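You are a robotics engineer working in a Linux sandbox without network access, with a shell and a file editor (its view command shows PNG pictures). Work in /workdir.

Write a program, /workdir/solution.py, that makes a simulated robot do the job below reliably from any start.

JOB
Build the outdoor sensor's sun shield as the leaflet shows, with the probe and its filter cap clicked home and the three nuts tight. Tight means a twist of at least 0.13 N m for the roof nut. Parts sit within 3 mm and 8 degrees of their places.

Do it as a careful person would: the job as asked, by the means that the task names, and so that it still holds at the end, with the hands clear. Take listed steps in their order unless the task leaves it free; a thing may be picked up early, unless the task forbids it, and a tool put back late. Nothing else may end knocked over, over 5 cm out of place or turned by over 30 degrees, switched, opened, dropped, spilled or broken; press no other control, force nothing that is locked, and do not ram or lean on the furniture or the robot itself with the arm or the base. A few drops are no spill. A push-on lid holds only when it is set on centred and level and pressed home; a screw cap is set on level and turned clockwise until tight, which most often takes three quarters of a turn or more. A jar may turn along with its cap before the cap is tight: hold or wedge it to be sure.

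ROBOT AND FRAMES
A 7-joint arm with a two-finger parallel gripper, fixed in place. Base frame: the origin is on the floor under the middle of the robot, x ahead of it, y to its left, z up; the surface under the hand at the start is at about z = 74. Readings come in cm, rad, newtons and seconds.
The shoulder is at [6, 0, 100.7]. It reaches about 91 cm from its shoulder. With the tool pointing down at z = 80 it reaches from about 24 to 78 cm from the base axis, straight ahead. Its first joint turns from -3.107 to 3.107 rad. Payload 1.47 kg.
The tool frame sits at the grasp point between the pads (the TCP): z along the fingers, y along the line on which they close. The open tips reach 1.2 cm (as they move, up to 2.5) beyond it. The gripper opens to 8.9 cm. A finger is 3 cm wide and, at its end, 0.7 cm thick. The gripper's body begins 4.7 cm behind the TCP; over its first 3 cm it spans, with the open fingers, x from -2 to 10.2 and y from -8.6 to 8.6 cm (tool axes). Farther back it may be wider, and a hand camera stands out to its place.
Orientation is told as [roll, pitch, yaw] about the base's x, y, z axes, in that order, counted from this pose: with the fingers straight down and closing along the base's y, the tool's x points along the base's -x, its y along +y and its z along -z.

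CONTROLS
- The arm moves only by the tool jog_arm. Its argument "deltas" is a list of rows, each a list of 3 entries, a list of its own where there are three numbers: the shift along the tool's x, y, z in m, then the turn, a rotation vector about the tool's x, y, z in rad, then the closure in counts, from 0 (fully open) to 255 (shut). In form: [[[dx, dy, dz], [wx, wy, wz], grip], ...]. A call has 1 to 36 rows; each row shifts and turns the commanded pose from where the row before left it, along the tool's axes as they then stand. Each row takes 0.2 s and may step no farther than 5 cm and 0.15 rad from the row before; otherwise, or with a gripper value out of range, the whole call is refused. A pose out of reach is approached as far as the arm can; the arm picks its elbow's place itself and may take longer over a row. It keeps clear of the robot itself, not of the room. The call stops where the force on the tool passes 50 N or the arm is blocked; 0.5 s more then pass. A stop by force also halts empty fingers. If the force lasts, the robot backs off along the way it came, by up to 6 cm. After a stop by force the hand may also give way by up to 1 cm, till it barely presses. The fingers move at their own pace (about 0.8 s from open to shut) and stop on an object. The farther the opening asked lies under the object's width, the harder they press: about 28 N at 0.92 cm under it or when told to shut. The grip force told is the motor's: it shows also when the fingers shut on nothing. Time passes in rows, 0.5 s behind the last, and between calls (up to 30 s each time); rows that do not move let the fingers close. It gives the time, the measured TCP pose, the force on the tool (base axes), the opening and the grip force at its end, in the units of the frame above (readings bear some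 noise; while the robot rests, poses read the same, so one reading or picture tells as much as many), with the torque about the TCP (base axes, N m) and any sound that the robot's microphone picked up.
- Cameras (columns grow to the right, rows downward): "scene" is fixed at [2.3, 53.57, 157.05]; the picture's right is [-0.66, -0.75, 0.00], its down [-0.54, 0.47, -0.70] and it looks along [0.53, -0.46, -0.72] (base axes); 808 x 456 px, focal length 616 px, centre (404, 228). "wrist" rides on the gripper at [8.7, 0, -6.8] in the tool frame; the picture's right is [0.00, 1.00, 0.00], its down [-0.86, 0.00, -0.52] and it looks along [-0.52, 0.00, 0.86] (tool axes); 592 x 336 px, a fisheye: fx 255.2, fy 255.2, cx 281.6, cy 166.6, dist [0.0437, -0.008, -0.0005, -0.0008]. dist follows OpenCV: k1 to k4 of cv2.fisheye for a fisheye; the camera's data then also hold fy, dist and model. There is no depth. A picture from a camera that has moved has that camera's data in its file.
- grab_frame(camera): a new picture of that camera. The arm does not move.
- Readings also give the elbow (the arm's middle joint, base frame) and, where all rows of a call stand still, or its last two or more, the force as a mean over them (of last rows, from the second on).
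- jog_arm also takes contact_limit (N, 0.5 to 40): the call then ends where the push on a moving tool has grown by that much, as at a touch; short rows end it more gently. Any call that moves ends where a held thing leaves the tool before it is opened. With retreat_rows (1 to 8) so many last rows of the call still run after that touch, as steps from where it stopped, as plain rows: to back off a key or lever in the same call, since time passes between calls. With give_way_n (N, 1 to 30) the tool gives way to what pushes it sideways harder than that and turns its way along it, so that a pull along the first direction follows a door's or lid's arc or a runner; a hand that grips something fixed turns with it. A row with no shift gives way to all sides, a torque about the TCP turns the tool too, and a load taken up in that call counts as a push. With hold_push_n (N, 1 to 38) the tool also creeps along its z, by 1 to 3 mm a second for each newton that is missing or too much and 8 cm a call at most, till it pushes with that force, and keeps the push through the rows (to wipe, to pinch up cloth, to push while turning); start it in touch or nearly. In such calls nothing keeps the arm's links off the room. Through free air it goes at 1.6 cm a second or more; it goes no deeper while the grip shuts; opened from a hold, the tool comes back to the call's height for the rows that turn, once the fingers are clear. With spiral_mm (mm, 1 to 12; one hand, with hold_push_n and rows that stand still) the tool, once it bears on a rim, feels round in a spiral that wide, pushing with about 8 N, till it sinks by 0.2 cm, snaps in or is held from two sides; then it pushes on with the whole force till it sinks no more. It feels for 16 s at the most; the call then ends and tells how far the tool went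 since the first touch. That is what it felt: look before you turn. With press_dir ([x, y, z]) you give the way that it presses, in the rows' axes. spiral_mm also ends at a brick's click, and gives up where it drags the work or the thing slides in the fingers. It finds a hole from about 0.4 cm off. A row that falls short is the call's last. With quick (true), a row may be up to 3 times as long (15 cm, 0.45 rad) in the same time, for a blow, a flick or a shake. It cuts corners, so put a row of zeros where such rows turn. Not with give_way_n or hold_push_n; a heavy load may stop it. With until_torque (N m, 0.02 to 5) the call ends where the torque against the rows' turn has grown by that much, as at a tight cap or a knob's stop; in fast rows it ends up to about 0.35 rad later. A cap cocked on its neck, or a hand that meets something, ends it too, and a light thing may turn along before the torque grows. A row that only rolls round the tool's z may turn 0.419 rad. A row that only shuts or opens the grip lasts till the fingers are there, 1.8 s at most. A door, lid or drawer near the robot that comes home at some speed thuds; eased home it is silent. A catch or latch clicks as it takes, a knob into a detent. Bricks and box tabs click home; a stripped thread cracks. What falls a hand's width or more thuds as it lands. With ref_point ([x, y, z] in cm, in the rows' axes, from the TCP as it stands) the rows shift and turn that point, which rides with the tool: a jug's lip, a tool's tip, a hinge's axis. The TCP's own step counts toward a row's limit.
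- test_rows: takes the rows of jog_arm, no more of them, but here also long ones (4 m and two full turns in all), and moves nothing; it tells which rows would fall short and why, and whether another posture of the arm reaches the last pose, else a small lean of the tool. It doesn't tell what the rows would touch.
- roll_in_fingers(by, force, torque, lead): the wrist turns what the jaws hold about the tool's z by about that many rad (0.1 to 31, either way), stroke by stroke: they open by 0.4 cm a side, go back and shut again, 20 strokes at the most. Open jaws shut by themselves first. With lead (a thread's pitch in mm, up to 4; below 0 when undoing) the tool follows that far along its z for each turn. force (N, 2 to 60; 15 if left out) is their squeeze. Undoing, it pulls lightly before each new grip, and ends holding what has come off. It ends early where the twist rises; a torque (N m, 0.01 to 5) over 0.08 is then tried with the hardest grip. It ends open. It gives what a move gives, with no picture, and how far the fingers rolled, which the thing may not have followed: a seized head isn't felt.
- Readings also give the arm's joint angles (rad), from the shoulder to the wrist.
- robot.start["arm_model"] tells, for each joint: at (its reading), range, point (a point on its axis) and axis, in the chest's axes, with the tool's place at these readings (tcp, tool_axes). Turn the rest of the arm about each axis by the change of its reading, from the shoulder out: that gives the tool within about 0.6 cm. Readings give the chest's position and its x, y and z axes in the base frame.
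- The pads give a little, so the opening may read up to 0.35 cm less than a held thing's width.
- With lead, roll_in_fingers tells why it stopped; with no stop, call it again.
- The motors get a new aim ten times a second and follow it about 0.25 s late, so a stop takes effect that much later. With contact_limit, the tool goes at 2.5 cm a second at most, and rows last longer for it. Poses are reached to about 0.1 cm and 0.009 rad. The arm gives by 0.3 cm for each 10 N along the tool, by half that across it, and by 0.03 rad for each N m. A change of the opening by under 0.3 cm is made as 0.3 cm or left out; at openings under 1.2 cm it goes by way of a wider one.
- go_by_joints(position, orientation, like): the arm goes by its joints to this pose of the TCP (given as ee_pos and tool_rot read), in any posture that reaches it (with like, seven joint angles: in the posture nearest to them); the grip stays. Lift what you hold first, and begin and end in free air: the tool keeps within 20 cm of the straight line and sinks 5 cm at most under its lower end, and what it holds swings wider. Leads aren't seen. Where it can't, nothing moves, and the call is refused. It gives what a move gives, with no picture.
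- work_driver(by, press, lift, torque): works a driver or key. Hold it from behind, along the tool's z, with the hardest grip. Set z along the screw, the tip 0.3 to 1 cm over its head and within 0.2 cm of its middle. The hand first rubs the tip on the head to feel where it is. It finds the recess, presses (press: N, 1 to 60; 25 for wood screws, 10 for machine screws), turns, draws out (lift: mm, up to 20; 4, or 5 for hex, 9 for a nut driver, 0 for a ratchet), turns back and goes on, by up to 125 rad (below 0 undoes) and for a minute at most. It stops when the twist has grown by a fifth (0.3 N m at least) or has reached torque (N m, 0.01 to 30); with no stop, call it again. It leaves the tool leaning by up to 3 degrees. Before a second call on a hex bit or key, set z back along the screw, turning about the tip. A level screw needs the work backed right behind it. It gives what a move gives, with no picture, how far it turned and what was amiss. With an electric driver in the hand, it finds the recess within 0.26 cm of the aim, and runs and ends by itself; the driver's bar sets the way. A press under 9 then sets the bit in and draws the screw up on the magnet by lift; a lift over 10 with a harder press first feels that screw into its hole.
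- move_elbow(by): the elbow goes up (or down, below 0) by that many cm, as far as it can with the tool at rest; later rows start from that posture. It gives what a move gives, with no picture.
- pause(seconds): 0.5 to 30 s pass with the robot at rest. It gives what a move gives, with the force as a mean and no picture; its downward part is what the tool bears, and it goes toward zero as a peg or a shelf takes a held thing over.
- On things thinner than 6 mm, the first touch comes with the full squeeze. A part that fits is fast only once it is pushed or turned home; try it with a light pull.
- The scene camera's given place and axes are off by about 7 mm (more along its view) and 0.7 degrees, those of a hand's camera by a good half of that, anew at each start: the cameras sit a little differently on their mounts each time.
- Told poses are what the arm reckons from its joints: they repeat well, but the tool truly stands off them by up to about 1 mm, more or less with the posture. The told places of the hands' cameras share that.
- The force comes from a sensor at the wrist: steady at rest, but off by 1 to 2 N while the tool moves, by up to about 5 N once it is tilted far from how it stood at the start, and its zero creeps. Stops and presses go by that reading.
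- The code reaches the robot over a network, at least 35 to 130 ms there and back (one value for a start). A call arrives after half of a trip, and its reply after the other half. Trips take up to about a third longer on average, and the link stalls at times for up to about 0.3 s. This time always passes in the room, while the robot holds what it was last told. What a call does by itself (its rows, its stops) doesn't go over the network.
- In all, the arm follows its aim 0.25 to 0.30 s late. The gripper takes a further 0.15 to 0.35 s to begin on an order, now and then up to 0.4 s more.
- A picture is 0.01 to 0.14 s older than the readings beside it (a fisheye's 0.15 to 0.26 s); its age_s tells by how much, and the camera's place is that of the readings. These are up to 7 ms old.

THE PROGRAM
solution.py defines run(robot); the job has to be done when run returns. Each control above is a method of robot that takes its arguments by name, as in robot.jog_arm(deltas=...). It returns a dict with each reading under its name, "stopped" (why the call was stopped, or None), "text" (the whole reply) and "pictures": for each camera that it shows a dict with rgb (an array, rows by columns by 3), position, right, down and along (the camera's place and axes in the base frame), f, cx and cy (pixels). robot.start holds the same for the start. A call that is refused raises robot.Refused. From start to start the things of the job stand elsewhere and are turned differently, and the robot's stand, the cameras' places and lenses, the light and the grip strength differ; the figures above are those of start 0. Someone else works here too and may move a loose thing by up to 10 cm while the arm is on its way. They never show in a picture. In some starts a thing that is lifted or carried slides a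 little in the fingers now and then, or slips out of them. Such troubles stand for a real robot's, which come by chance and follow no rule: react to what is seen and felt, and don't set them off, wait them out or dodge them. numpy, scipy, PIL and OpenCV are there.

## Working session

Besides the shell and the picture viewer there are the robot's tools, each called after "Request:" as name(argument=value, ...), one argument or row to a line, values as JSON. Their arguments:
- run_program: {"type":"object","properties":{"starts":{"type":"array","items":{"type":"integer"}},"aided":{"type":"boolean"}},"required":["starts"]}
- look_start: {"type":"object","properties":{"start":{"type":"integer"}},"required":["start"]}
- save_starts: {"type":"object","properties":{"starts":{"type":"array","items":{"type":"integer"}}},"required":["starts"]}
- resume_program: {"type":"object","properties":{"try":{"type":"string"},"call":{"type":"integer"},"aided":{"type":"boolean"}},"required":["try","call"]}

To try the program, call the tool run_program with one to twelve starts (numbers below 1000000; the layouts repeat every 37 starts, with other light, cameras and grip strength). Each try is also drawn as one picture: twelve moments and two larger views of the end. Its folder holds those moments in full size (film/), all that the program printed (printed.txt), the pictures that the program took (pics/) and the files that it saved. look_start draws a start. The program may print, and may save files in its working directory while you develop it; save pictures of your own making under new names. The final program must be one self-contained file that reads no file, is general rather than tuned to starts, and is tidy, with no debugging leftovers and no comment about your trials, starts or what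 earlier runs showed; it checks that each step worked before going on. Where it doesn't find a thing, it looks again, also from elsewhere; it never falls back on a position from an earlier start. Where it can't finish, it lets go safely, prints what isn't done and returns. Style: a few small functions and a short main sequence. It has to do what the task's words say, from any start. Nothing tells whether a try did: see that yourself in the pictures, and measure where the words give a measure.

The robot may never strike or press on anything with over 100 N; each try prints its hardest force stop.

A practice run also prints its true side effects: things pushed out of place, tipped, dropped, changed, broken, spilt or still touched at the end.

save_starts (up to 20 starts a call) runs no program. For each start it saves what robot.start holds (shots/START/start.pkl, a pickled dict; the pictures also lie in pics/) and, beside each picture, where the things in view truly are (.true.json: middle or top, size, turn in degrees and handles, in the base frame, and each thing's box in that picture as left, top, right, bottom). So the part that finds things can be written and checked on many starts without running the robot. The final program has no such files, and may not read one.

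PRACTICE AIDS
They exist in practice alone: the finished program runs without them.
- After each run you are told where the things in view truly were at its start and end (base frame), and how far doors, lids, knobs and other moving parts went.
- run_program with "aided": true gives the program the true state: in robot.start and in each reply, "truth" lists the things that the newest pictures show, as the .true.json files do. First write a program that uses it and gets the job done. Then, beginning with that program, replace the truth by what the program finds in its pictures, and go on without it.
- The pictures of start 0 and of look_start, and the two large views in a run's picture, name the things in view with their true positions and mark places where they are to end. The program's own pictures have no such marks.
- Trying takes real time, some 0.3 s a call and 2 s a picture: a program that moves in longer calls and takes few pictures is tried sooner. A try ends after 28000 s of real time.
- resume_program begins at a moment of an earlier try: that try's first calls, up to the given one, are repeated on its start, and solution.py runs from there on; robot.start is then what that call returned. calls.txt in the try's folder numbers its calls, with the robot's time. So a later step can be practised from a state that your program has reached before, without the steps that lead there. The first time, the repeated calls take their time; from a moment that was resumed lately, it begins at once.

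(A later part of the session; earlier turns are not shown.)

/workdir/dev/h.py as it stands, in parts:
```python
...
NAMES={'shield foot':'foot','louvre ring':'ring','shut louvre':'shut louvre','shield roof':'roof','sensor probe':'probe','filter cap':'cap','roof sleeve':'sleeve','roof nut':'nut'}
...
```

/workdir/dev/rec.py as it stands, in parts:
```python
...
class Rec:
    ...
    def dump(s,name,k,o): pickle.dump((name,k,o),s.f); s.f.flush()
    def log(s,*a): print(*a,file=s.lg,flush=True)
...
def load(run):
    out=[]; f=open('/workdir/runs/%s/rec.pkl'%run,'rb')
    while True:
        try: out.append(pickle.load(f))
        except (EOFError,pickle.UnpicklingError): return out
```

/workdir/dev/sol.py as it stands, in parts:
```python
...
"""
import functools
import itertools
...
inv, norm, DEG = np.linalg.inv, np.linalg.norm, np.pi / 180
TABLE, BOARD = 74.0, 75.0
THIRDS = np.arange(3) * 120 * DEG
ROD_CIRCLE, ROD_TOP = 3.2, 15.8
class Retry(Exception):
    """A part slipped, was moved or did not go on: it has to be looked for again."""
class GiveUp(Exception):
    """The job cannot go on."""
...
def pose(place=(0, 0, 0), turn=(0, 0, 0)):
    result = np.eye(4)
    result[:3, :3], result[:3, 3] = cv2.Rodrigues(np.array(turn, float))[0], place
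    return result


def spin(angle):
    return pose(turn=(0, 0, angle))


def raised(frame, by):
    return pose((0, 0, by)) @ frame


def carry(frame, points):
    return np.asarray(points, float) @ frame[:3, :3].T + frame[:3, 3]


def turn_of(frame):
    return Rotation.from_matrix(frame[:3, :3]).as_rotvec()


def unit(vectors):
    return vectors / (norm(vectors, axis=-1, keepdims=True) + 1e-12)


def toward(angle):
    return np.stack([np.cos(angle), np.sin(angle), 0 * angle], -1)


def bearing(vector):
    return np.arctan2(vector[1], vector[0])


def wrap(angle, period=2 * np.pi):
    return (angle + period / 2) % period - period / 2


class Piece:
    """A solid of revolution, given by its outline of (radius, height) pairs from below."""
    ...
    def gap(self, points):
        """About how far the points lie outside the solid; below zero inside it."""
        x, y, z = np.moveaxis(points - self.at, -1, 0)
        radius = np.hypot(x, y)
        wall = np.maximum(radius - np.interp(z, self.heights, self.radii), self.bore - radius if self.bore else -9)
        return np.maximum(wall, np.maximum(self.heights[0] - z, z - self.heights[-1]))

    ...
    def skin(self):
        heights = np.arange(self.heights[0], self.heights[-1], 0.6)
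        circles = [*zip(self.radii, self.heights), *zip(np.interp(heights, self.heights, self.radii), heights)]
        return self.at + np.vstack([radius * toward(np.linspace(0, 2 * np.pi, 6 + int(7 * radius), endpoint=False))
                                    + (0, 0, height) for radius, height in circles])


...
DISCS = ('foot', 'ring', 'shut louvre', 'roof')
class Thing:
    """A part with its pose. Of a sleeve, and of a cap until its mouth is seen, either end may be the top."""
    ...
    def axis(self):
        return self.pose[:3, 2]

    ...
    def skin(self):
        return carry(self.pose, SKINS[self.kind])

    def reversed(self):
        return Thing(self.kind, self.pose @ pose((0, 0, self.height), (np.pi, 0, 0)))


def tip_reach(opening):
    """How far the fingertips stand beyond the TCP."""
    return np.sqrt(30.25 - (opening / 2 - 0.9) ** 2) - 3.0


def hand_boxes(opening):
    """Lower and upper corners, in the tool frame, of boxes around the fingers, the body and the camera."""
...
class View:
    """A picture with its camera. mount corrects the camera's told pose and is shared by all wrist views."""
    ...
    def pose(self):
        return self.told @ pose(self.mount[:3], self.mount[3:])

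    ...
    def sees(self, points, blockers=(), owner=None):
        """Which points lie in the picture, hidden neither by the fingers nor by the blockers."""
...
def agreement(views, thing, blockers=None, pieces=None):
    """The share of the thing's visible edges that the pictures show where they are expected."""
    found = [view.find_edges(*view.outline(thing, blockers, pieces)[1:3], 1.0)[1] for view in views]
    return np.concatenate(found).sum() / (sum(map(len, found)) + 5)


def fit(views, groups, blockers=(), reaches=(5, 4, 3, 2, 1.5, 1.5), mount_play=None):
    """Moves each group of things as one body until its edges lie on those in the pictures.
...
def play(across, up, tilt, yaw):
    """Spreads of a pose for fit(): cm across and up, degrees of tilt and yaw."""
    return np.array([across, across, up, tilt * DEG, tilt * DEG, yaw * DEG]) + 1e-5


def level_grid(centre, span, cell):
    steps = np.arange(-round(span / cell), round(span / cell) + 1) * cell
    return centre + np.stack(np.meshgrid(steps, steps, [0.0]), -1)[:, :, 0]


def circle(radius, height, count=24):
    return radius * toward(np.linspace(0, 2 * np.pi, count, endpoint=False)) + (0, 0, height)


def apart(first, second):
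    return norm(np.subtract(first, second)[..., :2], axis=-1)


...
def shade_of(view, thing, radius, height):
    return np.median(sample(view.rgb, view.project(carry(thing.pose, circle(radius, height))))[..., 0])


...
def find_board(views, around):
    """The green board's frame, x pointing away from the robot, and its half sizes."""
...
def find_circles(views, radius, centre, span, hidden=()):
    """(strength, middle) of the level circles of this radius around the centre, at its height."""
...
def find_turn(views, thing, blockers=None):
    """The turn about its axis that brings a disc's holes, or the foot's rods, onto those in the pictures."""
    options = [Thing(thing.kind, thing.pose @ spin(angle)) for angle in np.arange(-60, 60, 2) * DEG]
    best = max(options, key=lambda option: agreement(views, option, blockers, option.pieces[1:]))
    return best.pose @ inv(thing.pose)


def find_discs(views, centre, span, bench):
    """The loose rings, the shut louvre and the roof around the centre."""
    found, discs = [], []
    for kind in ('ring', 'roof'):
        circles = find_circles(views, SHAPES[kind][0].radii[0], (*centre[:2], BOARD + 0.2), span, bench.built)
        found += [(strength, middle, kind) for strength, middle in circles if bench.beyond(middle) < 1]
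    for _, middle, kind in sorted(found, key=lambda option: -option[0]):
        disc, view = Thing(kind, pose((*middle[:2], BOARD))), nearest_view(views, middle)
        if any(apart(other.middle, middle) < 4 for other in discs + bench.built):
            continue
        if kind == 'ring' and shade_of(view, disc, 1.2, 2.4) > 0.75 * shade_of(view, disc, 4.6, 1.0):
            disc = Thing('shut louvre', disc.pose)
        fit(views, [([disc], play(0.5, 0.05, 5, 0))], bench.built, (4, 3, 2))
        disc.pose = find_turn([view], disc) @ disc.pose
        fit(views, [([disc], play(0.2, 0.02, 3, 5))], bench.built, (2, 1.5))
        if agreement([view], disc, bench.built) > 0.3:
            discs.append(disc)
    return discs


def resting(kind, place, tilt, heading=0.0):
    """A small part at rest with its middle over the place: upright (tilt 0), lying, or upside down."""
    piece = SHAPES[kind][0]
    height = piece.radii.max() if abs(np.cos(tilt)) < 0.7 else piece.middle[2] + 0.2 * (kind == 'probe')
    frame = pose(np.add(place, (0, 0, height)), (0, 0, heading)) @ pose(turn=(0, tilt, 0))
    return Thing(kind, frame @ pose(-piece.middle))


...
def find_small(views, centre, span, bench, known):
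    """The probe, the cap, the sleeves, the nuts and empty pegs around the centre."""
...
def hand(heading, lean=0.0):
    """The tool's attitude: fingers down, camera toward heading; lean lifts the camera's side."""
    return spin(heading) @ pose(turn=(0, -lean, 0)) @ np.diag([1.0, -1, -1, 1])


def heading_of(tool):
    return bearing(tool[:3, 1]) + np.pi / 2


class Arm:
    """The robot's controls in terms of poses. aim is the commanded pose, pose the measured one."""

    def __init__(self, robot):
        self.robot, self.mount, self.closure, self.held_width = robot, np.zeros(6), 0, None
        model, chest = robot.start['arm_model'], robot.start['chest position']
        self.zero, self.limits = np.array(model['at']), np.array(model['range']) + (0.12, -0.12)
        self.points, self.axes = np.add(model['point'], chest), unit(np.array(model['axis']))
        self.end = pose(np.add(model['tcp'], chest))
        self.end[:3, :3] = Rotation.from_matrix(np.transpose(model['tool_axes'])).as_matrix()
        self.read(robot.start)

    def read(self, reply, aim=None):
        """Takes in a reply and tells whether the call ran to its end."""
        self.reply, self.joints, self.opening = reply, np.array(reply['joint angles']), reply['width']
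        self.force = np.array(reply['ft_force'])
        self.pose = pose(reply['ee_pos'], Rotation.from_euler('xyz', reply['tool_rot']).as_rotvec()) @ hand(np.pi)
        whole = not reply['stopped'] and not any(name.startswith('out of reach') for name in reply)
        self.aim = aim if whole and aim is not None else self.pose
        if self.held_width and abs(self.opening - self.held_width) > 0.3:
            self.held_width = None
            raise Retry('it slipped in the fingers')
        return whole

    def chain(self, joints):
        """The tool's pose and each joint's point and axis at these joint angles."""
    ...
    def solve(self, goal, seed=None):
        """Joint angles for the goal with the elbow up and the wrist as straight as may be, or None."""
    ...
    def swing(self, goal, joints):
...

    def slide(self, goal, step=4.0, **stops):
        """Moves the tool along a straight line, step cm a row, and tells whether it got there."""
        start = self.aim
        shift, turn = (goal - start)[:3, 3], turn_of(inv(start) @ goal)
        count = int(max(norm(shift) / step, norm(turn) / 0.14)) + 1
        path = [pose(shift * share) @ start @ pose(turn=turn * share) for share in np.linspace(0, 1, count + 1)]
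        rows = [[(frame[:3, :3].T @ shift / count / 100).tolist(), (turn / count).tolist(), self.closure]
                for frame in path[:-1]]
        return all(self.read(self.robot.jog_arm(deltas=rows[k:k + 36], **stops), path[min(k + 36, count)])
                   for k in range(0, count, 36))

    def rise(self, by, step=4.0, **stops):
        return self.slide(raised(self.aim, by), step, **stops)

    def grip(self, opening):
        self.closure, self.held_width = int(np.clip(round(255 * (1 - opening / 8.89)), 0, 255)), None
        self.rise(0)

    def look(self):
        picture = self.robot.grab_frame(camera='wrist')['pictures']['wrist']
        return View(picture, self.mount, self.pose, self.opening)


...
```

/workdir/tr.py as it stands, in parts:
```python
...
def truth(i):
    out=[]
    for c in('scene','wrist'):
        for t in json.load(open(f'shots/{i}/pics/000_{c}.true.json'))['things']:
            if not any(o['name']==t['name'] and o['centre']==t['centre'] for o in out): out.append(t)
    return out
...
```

View /workdir/v/m.png

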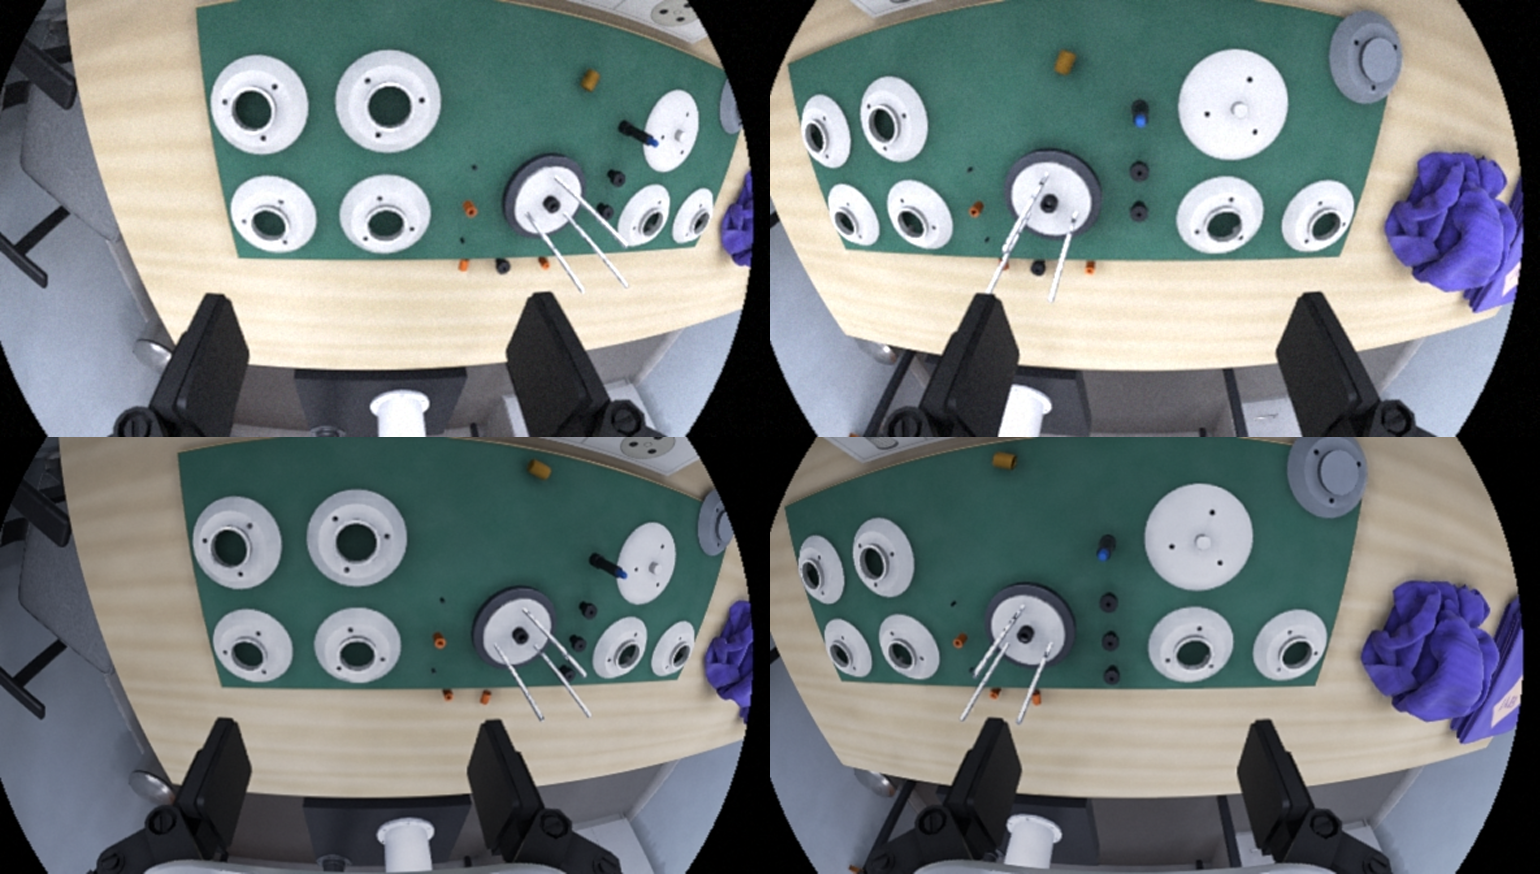

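```bash
cd /workdir; python3 - <<'E'
p='src/c_find.py'; s=open(p).read()
s=s.replace("fit(views, [([disc], play(0.5, 0.05, 5, 0))], bench.built, (4, 3, 2))","fit([view], [([disc], play(0.5, 0.02, 3, 0))], bench.built, (4, 3, 2))")
s=s.replace("fit(views, [([disc], play(0.2, 0.02, 3, 5))], bench.built, (2, 1.5))","fit([view], [([disc], play(0.2, 0.02, 3, 5))], bench.built, (2, 1.5))")
s=s.replace('''def resting(kind''','''def find_foot(views, built, centre, span):
    """Moves the foot, with all that is built on it, to where the pictures show it; tells whether they do."""
    foot, top = built[0], [thing for thing in built if thing.kind in DISCS][-1]
    radius, height = (4.59, 1.78) if top is foot else (top.pieces[0].radii[0], 0.2)
    for _, middle in find_circles(views, radius, (*centre[:2], top.pose[2, 3] + height), span)[:3]:
        shift = pose((*(middle - top.pose[:3, 3])[:2], 0))
        moved = Thing(top.kind, shift @ top.pose)
        moved.pieces = moved.pieces[:1]
        fit(views, [([moved], play(0.5, 0, 0, 0))], (), (5, 4, 3, 2))
        if agreement(views, moved, []) > 0.25:
            motion = find_turn(views, moved) @ moved.pose @ inv(top.pose)
            for thing in built:
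                thing.pose = motion @ thing.pose
            return True
    return False


def resting(kind''')
s+='''

def find_mouth(views, cap):
    """The cap with its mouth as its lower end, if one of the pictures looks at an end; else the cap as it is."""
    view = max(views, key=lambda view: abs(unit(view.eye - cap.middle) @ cap.axis))
    facing = unit(view.eye - cap.middle) @ cap.axis
    end = cap.height * (facing > 0)
    if abs(facing) < 0.65 or not view.sees(carry(cap.pose, circle(0.3, end))).all():
        return cap
    hollow = shade_of(view, cap, 0.2, end) < 0.6 * shade_of(view, cap, 0.65, end)
    cap = cap.reversed() if hollow == (facing > 0) else cap
    cap.either_way = False
    return cap
'''
open(p,'w').write(s)

p='src/d_arm.py'; s=open(p).read()
s=s.replace("self.robot, self.mount, self.closure, self.held_width = robot, np.zeros(6), 0, None","self.robot, self.mount, self.closure, self.held = robot, np.zeros(6), 0, None")
s=s.replace('''        if self.held_width and abs(self.opening - self.held_width) > 0.3:
            self.held_width = None
            raise Retry('it slipped in the fingers')
''','''        if self.held and self.opening < 0.4:
            self.held = None
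            raise Retry('it slipped out of the fingers')
''')
s=s.replace('''    """The robot's controls in terms of poses. aim is the commanded pose, pose the measured one."""''','''    """The robot's controls in terms of poses.

    aim is the commanded pose and pose the measured one; held is the part in the fingers, with
    its pose in the tool frame.
    """''')
s=s.replace("def slide(self, goal, step=4.0, **stops)","def slide(self, goal, step=2.0, **stops)").replace("def rise(self, by, step=4.0, **stops)","def rise(self, by, step=2.0, **stops)")
s=s.replace('''    def grip(self, opening):
        self.closure, self.held_width = int(np.clip(round(255 * (1 - opening / 8.89)), 0, 255)), None
        self.rise(0)
''','''    def creep(self, goal):
        """Comes down on the goal in short moves, each making good what the one before fell short."""
        for left in (0.5, 0.2, 0, 0, 0):
            if left or apart(goal[:3, 3], self.pose[:3, 3]) > 0.025 or abs(goal[2, 3] - self.pose[2, 3]) > 0.1:
                if not self.slide(raised(goal, left) @ inv(self.pose) @ self.aim, 0.3, contact_limit=5):
                    return False
        return True

    def grip(self, opening):
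        self.closure, self.held = int(np.clip(round(255 * (1 - opening / 8.89)), 0, 255)), None
        self.rise(0)
''')
open(p,'w').write(s)
E
cat > src/e_bench.py <<'E'


# ---------------------------------------------------------------- the bench and the ways over it

class Bench:
    """What is known of the table: the board, the loose things, and the foot with what is built on it."""

    def __init__(self, frame, half):
        self.frame, self.half, self.loose, self.fixed, self.built = frame, half, [], [], []

    @property
    def things(self):
        return self.loose + self.fixed + self.built

    def surface(self, points):
        return np.where(np.all(np.abs(carry(inv(self.frame), points)[..., :2]) < self.half, -1), BOARD, TABLE)

    def beyond(self, points):
        """How far the points lie outside the work area: the board and the table beside and before it."""
        x, y, _ = np.moveaxis(carry(inv(self.frame), points), -1, 0)
        return np.max([x - self.half[0] + 0.5, np.abs(y) - self.half[1] - 4, -x - self.half[0] - 20], 0)

    def headroom(self, points):
        """The least height of the points over the ground, which is taken to rise behind and beside the board."""
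        x, y, _ = carry(inv(self.frame), points).T
        bank = np.maximum(1.8 * (x - self.half[0] - 2), np.minimum(2 * (np.abs(y) - self.half[1] - 4), 13))
        return np.min(points[:, 2] - np.maximum(self.surface(points), TABLE + bank))

    def rim_near(self, point):
        near = np.clip(carry(inv(self.frame), point)[:2] + np.arange(-6, 6, 0.3)[:, None], -self.half, self.half)
        sides = [np.where(np.arange(2) == k, side * self.half, near) for k in range(2) for side in (-1, 1)]
        return carry(self.frame, np.pad(np.vstack(sides), ((0, 0), (0, 1)), constant_values=-0.1))

    def gaps(self, tool, opening, held=None, skip=None):
        """The room that the hand, with a held part, has to the ground, to the board's rim and to things."""
        boxes = hand_boxes(opening)
        corners = carry(tool, [corner for box in boxes for corner in itertools.product(*box.T)])
        corners[32:, 2] -= 0.7
        rooms = [self.headroom(np.vstack([corners, carry(tool, held.skin())]) if held else corners)]
        skins = [thing.skin() for thing in self.things if thing is not skip and apart(thing.middle, tool[:3, 3]) < 28]
        for points in (self.rim_near(tool[:3, 3]), np.vstack(skins + [np.zeros((1, 3))])):
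            local = carry(inv(tool), points)[:, None]
            rooms.append(norm(np.maximum(np.maximum(boxes[:, 0] - local, local - boxes[:, 1]), 0), axis=-1).min())
            if held:
                solid = Piece([(held.radius, 0), (held.radius, held.height)])
                rooms[-1] = min(rooms[-1], solid.gap(carry(inv(tool @ held.pose), points)).min())
        return rooms

    def crowding(self, tool, opening, skip=None):
        """A cost that grows as the hand comes near things; infinite where it would touch."""
        ground, rim, things = self.gaps(tool, opening, skip=skip)
        return 0.15 / rim + 0.6 / things if ground > 0.08 and rim > 0.15 and things > 0.2 else np.inf

    def wrist_is_clear(self, points):
        """Whether the wrist, given the joints' points, keeps off the table and the things on it."""
        links = np.linspace(points[3], points[4], 6)[3:]
        skins = np.vstack([thing.skin() for thing in self.things] + [np.zeros((1, 3))])
        return links[:, 2].min() > BOARD + 5.5 and norm(skins[:, None] - links, axis=-1).min() > 6

    def hides(self, point, eye):
        """Whether the foot, with what is built on it, stands between the point and the eye."""
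        sight = np.linspace(point, eye, 30)
        return any(np.any((apart(sight, foot.middle) < 6.5) & (sight[:, 2] < BOARD + ROD_TOP))
                   for foot in self.built[:1] if apart(point, foot.middle) > 6)

    def free_spots(self, near, radius):
        """Places on the board, within easy reach, that have room for a part of this radius; the best first."""
        spots = carry(self.frame, level_grid(0, 40, 2)).reshape(-1, 3)
        spots = spots[np.all(np.abs(carry(inv(self.frame), spots)[:, :2]) < self.half - max(radius, 4.5) - 1, -1)]
        room = np.min([apart(spots, thing.middle) - thing.radius - 3 * (thing.kind == 'foot')
                       for thing in self.things], 0) - radius
        cost = apart(spots, near) / 12 - np.minimum(room, 3 if radius > 3 else 7) + np.maximum(apart(spots, 0) - 66, 0)
        cost[room < 0.8] = np.inf
        while cost.min() < np.inf:
            yield spots[cost.argmin()]
            cost[apart(spots, spots[cost.argmin()]) < 6] = np.inf

    def take_stock(self, views, centre, span):
        """Replaces what was known around the centre by what the views show there."""
        seen = [thing for thing in self.loose if apart(thing.middle, centre) < span - 1
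                and any(view.sees(thing.middle[None], self.built)[0] for view in views)]
        kept = [thing for thing in self.loose if thing not in seen]
        found = find_discs(views, centre, span, self)
        found += find_small(views, centre, span, self, kept + self.fixed + found)
        self.loose = found + [thing for thing in kept
                              if all(apart(thing.middle, new.middle) > max(thing.radius, new.radius) for new in found)]


class Pilot:
    """Brings the hand over the bench without touching anything."""

    def __init__(self, arm, bench):
        self.arm, self.bench = arm, bench

    def reachable(self, options):
        """Yields, cheapest first, those (cost, tool pose, ...) options that the arm can take up and leave upward."""
        for option in sorted((option for option in options if option[0] < np.inf), key=lambda option: option[0]):
            joints = self.arm.solve(option[1])
            if (joints is not None and self.bench.wrist_is_clear(self.arm.chain(joints)[1])
                    and self.arm.solve(raised(option[1], 4), joints) is not None):
                yield option

    def room(self, tool):
        return min(self.bench.gaps(tool, self.arm.opening, self.arm.held))

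    def swing_is_clear(self, start, end):
        chains = map(self.arm.chain, np.linspace(start, end, 3 + int(np.abs(end - start).max() / 0.06)))
        return all(self.room(tool) > 1.5 and self.bench.wrist_is_clear(points) for tool, points, _ in chains)

    def travel(self, goal):
        """Rises as far as is needed, swings over by the joints and comes down to the goal."""
        arm, joints, heights = self.arm, self.arm.solve(goal), (0, 3, 6, 10, 15, 21)
        if joints is None:
            return False
        starts = {lift: arm.solve(raised(arm.aim, lift), arm.joints) for lift in heights
                  if self.room(raised(arm.aim, lift)) > 1.5}
        ends = {drop: arm.solve(raised(goal, drop), joints) for drop in heights if self.room(raised(goal, drop)) > 1.5}
        for lift, drop in sorted(itertools.product(starts, ends), key=lambda pair: sum(pair) + max(pair)):
            if starts[lift] is not None and ends[drop] is not None and self.swing_is_clear(starts[lift], ends[drop]):
                return ((not lift or arm.rise(lift)) and arm.swing(raised(goal, drop), ends[drop])
                        and (not drop or arm.slide(goal, contact_limit=8)))
        return False

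    def view_of(self, point, distance, heading, unlike=None):
        """Looks at the point from about this heading; from another side than the unlike view, if given."""
        options = []
        for turn, lean, far in itertools.product(np.arange(-150, 181, 30) * DEG, (0, 20, 40, 55), (1, 1.3, 1.7)):
            attitude = hand(heading + turn, lean * DEG)
            eye = point - carry(attitude, (-0.36, 0, 0.933)) * distance * far
            tool = pose(eye) @ attitude @ pose((-8.7, 0, 6.8))
            alike = 0 if unlike is None else max(0, 0.6 - norm(unit(eye - point) - unit(unlike.eye - point)))
            options.append((abs(turn) / 3 + lean / 40 + 2 * far + 2 * self.bench.hides(point, eye) + 5 * alike, tool))
        clear = (tool for _, tool in self.reachable(options) if self.room(tool) > 2)
        if not any(map(self.travel, itertools.islice(clear, 4))):
            raise GiveUp('the arm finds no place to look from')
        return self.arm.look()
E
cat > src/f_grasp.py <<'E'


# ---------------------------------------------------------------- ways to hold a part

Grasp = collections.namedtuple('Grasp', 'cost tool opening width detours')
HEADINGS = np.arange(0, 360, 15) * DEG


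def pinch(point, heading, lean, along, down, width):
    """The tool pose whose lowest pad corner lies along toward the heading and down below the point."""
    corner = np.array([-1.5 * np.sign(lean), 0, tip_reach(width)])
    return pose(point + along * toward(heading) - (0, 0, down)) @ hand(heading, lean * DEG) @ pose(-corner)


def disc_holds(disc):
    """Louvres by the collar, with the fingers clear of the holes, and the roof by its knob."""
    piece = disc.pieces[0]
    point, width = np.array([0, 0, piece.heights[-2] + 0.13]), 2 * piece.radii[-1]
    for heading in THIRDS + 60 * DEG:
        yield disc.pose @ pinch(point, heading, 0, 0 if disc.kind == 'roof' else -0.8, 0, width), width, 0
    outward = bearing(disc.middle) - bearing(disc.pose[:3, 0])
    for turn, lean in itertools.product((0, -20, 20, -45, 45), (15, 25, 35, 45, 55)):
        along = np.tan(lean * DEG) * 0.3 - 0.3 / np.tan(lean * DEG)
        tool = pinch(point, outward + turn * DEG, lean, max(along, -0.6), 0, width)
        yield disc.pose @ tool, width, 1 + lean / 100 + abs(turn) / 300


def lying_holds(part):
    """Leaning toward the part's top, so that a quarter turn sets it upright; else from above, to lay it anew."""
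    width, down, top = 2 * part.radius, part.radius - 0.15, bearing(part.axis)
    point = carry(part.pose, (0, 0, {'nut': 1.65, 'probe': 3.9}.get(part.kind, part.height / 2)))
    for heading in (top, top + np.pi)[:1 + part.either_way]:
        if part.kind == 'nut':
            yield pinch(point, heading, -30, 1.12, down, width), width, 1
        else:
            yield pinch(point, heading, -30, 0.58 * down, down, width), width, 0
    for heading, along in itertools.product((top, top + np.pi), (0, 1.1, -1.1)):
        yield pinch(point, heading, 0, along, down, width), width, 2
        yield pinch(part.middle, heading + np.pi / 2, 0, along, down, part.height), part.height, 2.2
    for heading, lean in itertools.product((top, top + np.pi), (30, 50)):
        yield pinch(point, heading, lean, 0, down, width), width, 2.2


def standing_holds(part):
    """From above, except what goes between the rods or has to be turned over: that from the side."""
    width, top, upright = 2 * part.radius, part.middle + (0, 0, part.height / 2), part.axis[2] > 0
    for heading in HEADINGS:
        if part.kind == 'probe':
            yield pinch(top, heading, 60, -0.2, 3.7, width), width, 0
            continue
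        if part.kind == 'sleeve':
            for along, down in itertools.product((0, 0.9, -0.9), (1.1, 0.6)):
                yield pinch(top, heading, 0, along, down, width), width, 0.05 * abs(along) + 0.2 * (1.1 - down)
            continue
        yield pinch(top, heading, 0, 0, 0.75, width), width, 0 if upright and part.kind == 'nut' else 3
        if not upright:
            yield pinch(top, heading, 65, -0.1, part.height - 0.15, width), width, 2
        elif part.kind == 'cap':
            yield pinch(top, heading, 60, 0, part.height - 0.15, width), width, 0


def grasps(bench, part):
    """The ways to take the part. detours counts how often it has to be put down before it can be fitted."""
    holds = disc_holds if part.kind in DISCS else lying_holds if part.lying else standing_holds
    for (tool, width, detours), spare in itertools.product(holds(part), (1.6, 0.7)):
        awkward = abs(wrap(heading_of(tool) - bearing(part.middle))) / 10 + 0.3 / spare
        cost = 3 * detours + awkward + bench.crowding(tool, width + spare, part)
        yield Grasp(cost, tool, width + spare, width, int(detours))


def settings(held, spot):
    """(cost, tool pose, the part at rest) for the ways to put the held part down on the spot."""
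    across = abs(held.axis[1]) > 0.7
    upright = np.arctan2(held.axis[0], -held.axis[2])
    turns = (0,) if held.kind in DISCS else (90, -90) if held.kind == 'probe' else (0, 90, -90)
    for heading, lean in itertools.product(HEADINGS[::2], [0] if across else wrap(upright + np.array(turns) * DEG)):
        if -37 * DEG < lean < 67 * DEG:
            tool = hand(heading, lean)
            part = Thing(held.kind, tool @ held.pose)
            tool = pose(spot - (*part.middle[:2], part.skin()[:, 2].min() if part.lying else part.pose[2, 3])) @ tool
            pads = carry(tool, [(side, 0, tip_reach(2 * held.radius)) for side in (-1.5, 1.5)])
            fall = max(spot[2] + 0.1 - pads[:, 2].min(), 0)
            if fall < (1.3 if part.lying else 0.15):
                yield fall + abs(lean) / 10, raised(tool, fall), Thing(held.kind, tool @ held.pose)
E
cat > src/g_job.py <<'E'


# ---------------------------------------------------------------- the job

SURVEY = ((0, 40, 0), (16, 38, 0), (8, 32, 110), (-8, 32, -110), (-16, 38, 0))
MOUNT_PLAY = np.array([0.4, 0.4, 0.6, 0.008, 0.008, 0.008])
FEELING = [(0, 0), (1, 0), (-1, 0), (0, 1), (0, -1), (2, 0), (-2, 0), (1, 1), (-1, -1), (1, -1), (-1, 1)]


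class Job:
    def __init__(self, robot):
        self.arm, pictures = Arm(robot), robot.start['pictures']
        views = [View(pictures['scene']), View(pictures['wrist'], self.arm.mount, self.arm.pose, self.arm.opening)]
        board = find_board(views, self.arm.pose[:3, 3])
        if board is None:
            board = find_board([View(robot.grab_frame(camera='scene')['pictures']['scene'])], self.arm.pose[:3, 3])
        if board is None:
            raise GiveUp('the board is not to be seen')
        self.bench = Bench(*board)
        self.pilot = Pilot(self.arm, self.bench)

    @property
    def foot(self):
        return self.bench.built[0]

    def overview(self, attempt):
        """Pictures of the whole board; each attempt takes them from other places."""
        frame, shift = self.bench.frame, (0, -8, 5)[attempt % 3]
        return [self.pilot.view_of(carry(frame, (shift, y, 0)), far, bearing(frame[:3, 0]) + (turn + 4 * shift) * DEG)
                for y, far, turn in SURVEY]

    def get_to_know(self):
        """Finds the foot and the parts, and corrects the camera's mount on them."""
        bench, foot = self.bench, Thing('foot', self.bench.frame.copy())
        for attempt in range(3):
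            views = self.overview(attempt)
            if find_foot(views, [foot], bench.frame[:3, 3], 30):
                break
        else:
            raise GiveUp('the foot is not to be seen')
        bench.built = [foot]
        discs = find_discs(views, bench.frame[:3, 3], 50, bench)
        groups = [([disc], play(0.5, 0, 0, 3)) for disc in discs + [foot] if disc.axis[2] > 0.995]
        fit(views, groups, [foot], (6, 5, 4, 3, 2, 1.5), MOUNT_PLAY)
        find_foot(views, [foot], foot.middle, 3)
        fit(views, groups, [foot], (2, 1.5, 1.5), MOUNT_PLAY)
        bench.frame, bench.half = find_board(views, bench.frame[:3, 3]) or (bench.frame, bench.half)
        bench.take_stock(views, bench.frame[:3, 3], 55)
        bench.fixed = [Thing('holder', pose((*probe.middle[:2], BOARD))) for probe in bench.loose
                       if probe.kind == 'probe' and not probe.lying]

    def next_of(self, kind, near):
        return min((thing for thing in self.bench.loose if thing.kind == kind), default=None,
                   key=lambda thing: apart(thing.middle, near))

    def find(self, kind):
        """A loose part of this kind, as close pictures show it."""
        bench, pilot = self.bench, self.pilot
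        for attempt in range(4):
            part = self.next_of(kind, self.arm.pose[:3, 3])
            if part:
                views = [pilot.view_of(part.middle, 22 if kind in DISCS else 19, bearing(part.middle))]
                if kind not in DISCS:
                    views.append(pilot.view_of(part.middle, 19, heading_of(self.arm.pose), views[0]))
                bench.take_stock(views, part.middle, 11)
                seen = self.next_of(kind, part.middle)
                if seen and apart(seen.middle, part.middle) < 3:
                    self.refit(views, seen)
                    return seen, views
                if seen and apart(seen.middle, part.middle) < 11:
                    continue
            views = self.overview(attempt)
            bench.take_stock(views, bench.frame[:3, 3], 55)
        raise GiveUp(f'no {kind} is to be seen')

    def refit(self, views, part):
        """Fits a loose part to the pictures and tells how well the last of them shows it."""
        spread = play(0.3, 0.05, 2, 5) if part.kind in DISCS else play(0.3, 0.02, 0.3, 10 * part.lying)
        others = [thing for thing in self.bench.things if apart(thing.middle, part.middle) < 14]
        fit(views, [([part], spread)], others, (4, 3, 2, 1.5))
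        return agreement(views[-1:], part, others)

    def pick(self, kind):
        """Takes a part of this kind; tells whether it is held in the way in which it can be fitted."""
        arm, bench = self.arm, self.bench
        part, views = self.find(kind)
        for _ in range(3):
            if kind == 'cap' and part.either_way:
                bench.loose.remove(part)
                part = find_mouth(views, part)
                bench.loose.append(part)
            grasp = next(self.pilot.reachable(grasps(bench, part)), None)
            if grasp is None:
                raise GiveUp(f'the fingers cannot get at the {kind}')
            if norm(turn_of(inv(arm.pose) @ grasp.tool)) < 0.2 and apart(arm.pose[:3, 3], grasp.tool[:3, 3]) < 1:
                break
            arm.grip(grasp.opening)
            if not self.pilot.travel(raised(grasp.tool, 3.5)):
                raise Retry('there is no way to it')
            views.append(arm.look())
            shown = self.refit(views[-1:] if kind in DISCS else views, part)
            note('hover', kind, shown, grasp.cost, grasp.detours)
            if shown < 0.25:
                raise Retry('it is not where it was')
        if abs(arm.opening - grasp.opening) > 0.3:
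            arm.grip(grasp.opening)
        if not (arm.slide(raised(grasp.tool, 0.9), 0.5, contact_limit=5) and arm.creep(grasp.tool)):
            arm.rise(4)
            raise Retry('the fingers met something')
        arm.grip(0)
        if abs(arm.opening - grasp.width) > 0.3:
            arm.grip(grasp.opening)
            arm.rise(4)
            raise Retry('the fingers did not close on it')
        bench.loose.remove(part)
        arm.held = Thing(kind, inv(arm.pose) @ part.pose)
        if kind == 'sleeve' and arm.held.axis[2] > 0.1:
            arm.held = arm.held.reversed()
        arm.held.pose[1, 3] -= arm.held.middle[1]
        arm.rise(1.5, 0.5)
        arm.rise(2.5)
        self.see_held(arm.look())
        return not grasp.detours

    def see_held(self, view):
        """Measures how the part sits in the fingers, and gives it as it now is in the base frame."""
        arm = self.arm
        part = Thing(arm.held.kind, arm.pose @ arm.held.pose)
        axes = np.kron(np.eye(2), arm.pose[:3, :3])
        spread = np.diag([0.25, 0.03, 0.1, 0.5 * DEG, 3 * DEG, 5 * DEG]) ** 2
        fit([view], [([part], axes @ spread @ axes.T)], (), (5, 4, 3, 2, 1.5, 1.5))
        shown = agreement([view], part, [])
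        note('held', shown, (inv(arm.pose) @ part.pose - arm.held.pose)[:3, 3], (inv(arm.pose) @ part.pose)[:3, 2:].T)
        arm.held.pose = inv(arm.pose) @ part.pose
        return part

    def put_down(self):
        """Sets the held part on a free spot, so that it is easier to take next."""
        arm, bench, held = self.arm, self.bench, self.arm.held
        options, opening = [], arm.opening + 1.2
        for spot in itertools.islice(bench.free_spots(arm.pose[:3, 3], held.radius), 3):
            for cost, tool, part in settings(held, spot):
                options.append((cost + len(options) / 100 + bench.crowding(tool, opening), tool, part))
        ranked = []
        for cost, tool, part in itertools.islice(self.pilot.reachable(options), 14):
            then = next(self.pilot.reachable(grasps(bench, part)), None)
            ranked += [(cost + then.cost, tool, part)] if then else []
            if then and not then.detours and not part.lying:
                break
        for _, tool, part in sorted(ranked, key=lambda option: option[0])[:3]:
            if self.pilot.travel(raised(tool, 2)):
                arm.slide(raised(tool, 0.4), 0.5, contact_limit=4) and arm.rise(-0.45, 0.12, contact_limit=3)
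                arm.grip(opening)
                arm.rise(3)
                bench.loose.append(part)
                return
        raise GiveUp(f'there is no place to put the {held.kind} down')

    def see_foot(self, view, blockers=()):
        """Measures where the foot stands, and tells whether the picture shows it there."""
        built = self.bench.built
        frames, before = [thing.pose for thing in built], self.foot.pose
        shown = [built[0]] + [thing for thing in built[1:] if thing.kind in DISCS or len(built) < 4][-1:]
        fit([view], [(shown, play(0.3, 0.05, 0.1, 2))], [*built, *blockers], (4, 3, 2, 1.5, 1.5))
        motion = self.foot.pose @ inv(before)
        for thing, frame in zip(built, frames):
            thing.pose = motion @ frame
        share = agreement([view], self.foot, [*built, *blockers])
        note('foot', share, self.foot.pose[:3, 3], (self.foot.pose - before)[:3, 3], turn_of(motion) / DEG)
        return share > 0.25

    def thread_on(self, seat, entry):
        """Sets the held part over its seat and lowers it until it has entered; gives how it is turned."""
        arm, bench, held = self.arm, self.bench, self.arm.held

        def tool_at(turn, height):
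            return raised(self.foot.pose @ seat @ spin(turn), height) @ inv(held.pose)

        options = []
        for turn in THIRDS if held.kind in DISCS else np.arange(0, 360, 5) * DEG:
            tool = tool_at(turn, entry - 0.8 if held.kind in DISCS + ('sleeve', 'nut') else 0)
            hidden = bench.hides(carry(tool, held.middle), carry(tool, (8.7, 0, -6.8)))
            awkward = abs(wrap(heading_of(tool) - bearing(self.foot.middle))) / 5
            options.append((bench.crowding(tool, arm.opening + 0.65) + awkward + hidden, tool, turn))
        for cost, _, turn in itertools.islice(self.pilot.reachable(options), 3):
            if self.pilot.travel(tool_at(turn, entry + 1.2)):
                break
        else:
            raise GiveUp(f'the {held.kind} cannot be brought to its place')
        note('place', cost, heading_of(arm.pose) / DEG)
        for count, offset in enumerate(FEELING):
            if count % 5 == 0:
                view = arm.look()
                if not self.see_foot(view, [self.see_held(view)]):
                    raise Retry('the foot is not where it was')
            shift = pose(carry(spin(heading_of(arm.pose)), (*offset, 0)) * 0.08)
            arm.creep(shift @ tool_at(turn, entry + 0.25))
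            if arm.rise(-0.95, 0.12, contact_limit=3):
                return tool_at(turn, 0), turn
            note('blocked', offset, arm.pose[2, 3] - tool_at(turn, entry)[2, 3], arm.force)
            if held.kind in ('nut', 'probe', 'cap') and arm.pose[2, 3] < tool_at(turn, entry - 0.3)[2, 3]:
                return tool_at(turn, 0), turn
            arm.rise(1.0)
        raise Retry('it does not go on')

    def click_home(self):
        """Presses the held part down, a little harder each time, until it clicks."""
        arm = self.arm
        rest = arm.force[2]
        for _ in range(14):
            arm.rise(-0.3, 0.1)
            note('press', arm.pose[2, 3], arm.force, arm.reply.get('heard'))
            if 'snap' in str(arm.reply.get('heard')) or arm.force[2] - rest > 42:
                break
        clicked = 'snap' in str(arm.reply.get('heard'))
        arm.slide(raised(arm.aim, max(arm.force[2] - rest, 0) / 25), 0.3)
        return clicked

    def fit_part(self, kind, seat, entry):
        arm, bench = self.arm, self.bench
        home, turn = self.thread_on(seat, entry)
        if kind in ('probe', 'cap'):
            self.click_home()
        else:
            height = next(height for height in np.arange(0, entry, 0.1)
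                          if bench.crowding(raised(home, height), arm.opening + 0.65) < np.inf)
            arm.rise(min(home[2, 3] + height - arm.pose[2, 3], 0), 0.4, contact_limit=6)
        arm.grip(arm.opening + 0.65)
        part = Thing(kind, self.foot.pose @ seat @ spin(turn))
        bench.built.append(part)
        if kind == 'nut':
            self.tighten(part)
        arm.rise(6, 1.0)
        view = arm.look()
        self.see_foot(view)
        seen = Thing(kind, part.pose)
        fit([view], [([seen], play(0.05, 0.5, 2, 1))], bench.built[:-1])
        note('placed', kind, agreement([view], seen, bench.built[:-1]), (inv(part.pose) @ seen.pose)[:3, 3])

    def tighten(self, nut):
        arm = self.arm
        for _ in range(3):
            arm.read(arm.robot.roll_in_fingers(by=31, force=15, torque=0.17, lead=0.8))
            note('roll', arm.reply['text'][-600:])
            if arm.reply['stopped']:
                break

    def build(self, kind, seat, entry):
        for _ in range(8):
            try:
                if self.pick(kind):
                    return self.fit_part(kind, seat, entry)
                self.put_down()
            except Retry as trouble:
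                print(f'{kind}: {trouble}; trying again')
                if self.arm.held:
                    self.put_down()
        raise GiveUp(f'the {kind} could not be fitted')


def leaflet():
    """The leaflet's steps: each part, its seat on the foot, and how far over the seat it starts to enter."""
    def on_rods(kind, height, places=((0, 0, 0),)):
        return [(kind, raised(pose(place), height), ROD_TOP - height) for place in places]

    rods = ROD_CIRCLE * toward(THIRDS)
    steps = [('probe', pose((0, 0, 2.0)), 1.0), ('cap', pose((0, 0, 7.0)), 1.2)]
    for level in range(7):
        steps += on_rods('ring' if level < 6 else 'shut louvre', 1.8 + 1.6 * level)
    return steps + on_rods('sleeve', 13.0, rods) + on_rods('roof', 13.8) + on_rods('nut', 15.0, rods)


def note(*words):
    pass
E
sed -i 's/^import functools$/import collections\nimport functools/' src/a_geom.py
cat > dev/main.py <<'E'
"""development wrapper: records, logs, saves and restores the job's state"""
import sys,os,pickle,traceback,time,glob,json
sys.path.insert(0,'/workdir/dev')
import sol
from sol import *
from rec import Rec
np.set_printoptions(suppress=True,linewidth=200,precision=2)
def run(robot):
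    cfg=json.load(open('/workdir/dev/cfg.json')); robot=Rec(robot); first=0
    sol.note=lambda *w: robot.log('   >',*[round(float(x),2) if isinstance(x,(float,np.floating)) else x for x in w])
    sol.print=lambda *w: (print(*w),robot.log('   !!',*w))
    t0=time.process_time()
    try:
        if robot.start['time']>1:
            f=[f for f in glob.glob('/workdir/runs/*/state*.pkl') if abs(float(f.split('_t')[-1][:-4])-robot.start['time'])<.3 and pickle.load(open(f,'rb'))[3]==robot.start['ee_pos']]
            job,first,robot.n,_=pickle.load(open(sorted(f)[-1],'rb')); job.arm.robot=robot
        else:
            job=Job(robot); job.get_to_know(); robot.log('   > mount',job.arm.mount*[1,1,1,100,100,100],[t.kind for t in job.bench.loose])
        for k,step in list(enumerate(leaflet()))[first:cfg.get('until',99)]:
            job.arm.rise(0); job.arm.robot=None
            pickle.dump((job,k,robot.n,job.arm.reply['ee_pos']),open('state%02d_c%d_t%.1f.pkl'%(k,robot.n,job.arm.reply['time']),'wb')); job.arm.robot=robot
            robot.log('== step',k,step[0],'cpu %.0f'%(time.process_time()-t0))
            if k in cfg.get('skip',[]): continue
            job.build(*step)
        print('done',job.arm.reply['time'])
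    except Exception:
        tb=traceback.format_exc(); robot.log(tb); print(tb[-300:])
E
echo '{}' > dev/cfg.json
cat > solution.py <<'E'
import sys; sys.path.insert(0,'/workdir/dev')
from main import run
E
cat > dev/t8.py <<'E'
from h import *
from tr import truth
class R: pass
def world(i):
    r=R(); r.start=pickle.load(open(f'shots/{i}/start.pkl','rb')); arm=Arm(r); T=truth(i); f=[t for t in T if t['name']=='shield foot'][0]
    F=pose((*f['centre'][:2],75),(0,0,(f['yaw']+90)*DEG))
    v=[View(r.start['pictures']['scene'])]; fr,_=find_board(v,arm.pose[:3,3]); yaw=-45*DEG if i==16 else 0
    b=Bench(pose(f['centre'][:2]+[75],(0,0,yaw))@pose((6,0,0)),np.array([15.75,39.7])); b.built=[Thing('foot',F)]
    for t in T:
        k=NAMES[t['name']]
        if k=='foot': continue
        if k in DISCS: b.loose.append(Thing(k,pose((*t['centre'][:2],75),(0,0,(t['yaw']+90)*DEG))))
        else:
            floor=b.surface(np.array(t['centre'])); b.loose.append(resting(k,(*t['centre'][:2],floor),round(t['tilt']/90)*np.pi/2,(t['yaw']+90)*DEG))
    return arm,b
if __name__=='__main__':
  for i in range(int(sys.argv[1]),37,2):
    arm,b=world(i); P=Pilot(arm,b); out=[]; t0=time.time()
    for kind in ('probe','cap','ring','shut louvre','sleeve','roof','nut'):
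        for t in [t for t in b.loose if t.kind==kind]:
            g=next(P.reachable(grasps(b,t)),None)
            if g is None: out.append('NONE %s %s'%(kind,t.middle))
            elif g.cost>1.6: out.append('%s%s %.1f'%(kind[:3],'L' if t.lying else '',g.cost))
            b.loose.remove(t)
    print(i,'%.0fs'%(time.time()-t0),*out)
E
(python3 dev/t8.py 0 > v/a.txt 2>&1 &  python3 dev/t8.py 1 > v/b.txt 2>&1; wait); cat v/a.txt v/b.txt
```

```text
0 1s shu 4.1
2 1s shu 3.8
4 1s capL 6.3 shu 3.8
6 1s capL 6.3 shu 3.8
8 1s shu 3.8
10 1s capL 6.5 shu 3.8
12 1s rin 3.7 shu 4.1 roo 3.7
14 2s NONE cap [76.  19.6 75.8] rin 3.7
16 1s shu 4.1 roo 3.7
18 1s capL 6.3 shu 3.8
20 1s capL 6.4
22 1s shu 3.8
24 1s shu 3.8
26 1s shu 4.4 sleL 1.6
28 1s shu 4.4 nutL 3.7
30 1s capL 6.3 shu 3.8
32 1s capL 7.4 shu 4.1
34 1s rin 3.7
36 1s shu 3.8
1 1s
3 1s
5 1s capL 6.3 shu 4.4
7 1s NONE cap [ 81.4 -21.2  75.8] rin 3.8 shu 4.4 roo 3.7
9 1s rin 3.7 shu 3.8
11 1s capL 6.4 shu 3.8
13 1s capL 7.4 shu 4.4
15 1s rin 3.7 shu 3.8 nutL 4.0
17 1s capL 6.3 shu 4.7 sleL 6.8
19 1s capL 6.4 shu 4.4 roo 3.7
21 1s shu 4.1
23 1s shu 3.8
25 1s capL 2.1 shu 4.1 roo 3.7
27 2s rin 4.0 shu 4.4 roo 3.7 nut 6.4
29 1s capL 6.4 rin 4.0 shu 3.8
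31 1s capL 6.4 shu 3.8
33 1s capL 1.9 shu 4.4 roo 3.7
35 1s shu 3.8
```

```bash
cd /workdir; python3 - <<'E'
p='src/f_grasp.py'; s=open(p).read()
a=s.index("    for heading, along in itertools.product((top, top + np.pi), (0, 1.1, -1.1)):"); b=s.index("def standing_holds")
s=s[:a]+'''    for heading, (lean, along) in itertools.product((top, top + np.pi), LAYING):
        detours = 2 + lean / 200 + abs(along) / 20
        yield pinch(point, heading, lean, along, down, width), width, detours
        yield pinch(part.middle, heading + np.pi / 2, lean, along, down, part.height), part.height, detours + 0.2


'''+s[b:]
s=s.replace("HEADINGS = np.arange(0, 360, 15) * DEG\n","HEADINGS = np.arange(0, 360, 15) * DEG\nLAYING = ((0, 0), (0, 1.1), (0, -1.1), (15, -0.6), (30, -0.3), (45, 0), (58, 0.2))\n")
open(p,'w').write(s)
E
(python3 dev/t8.py 0 > v/a.txt 2>&1 &  python3 dev/t8.py 1 > v/b.txt 2>&1; wait); cat v/a.txt v/b.txt | grep -E "^(7|14|13|32) |NONE"
```

```text
14 1s capL 6.8 rin 3.7
32 1s capL 6.7 shu 4.1
7 1s capL 7.4 rin 3.8 shu 4.4 roo 3.7
13 1s capL 6.8 shu 4.4
```

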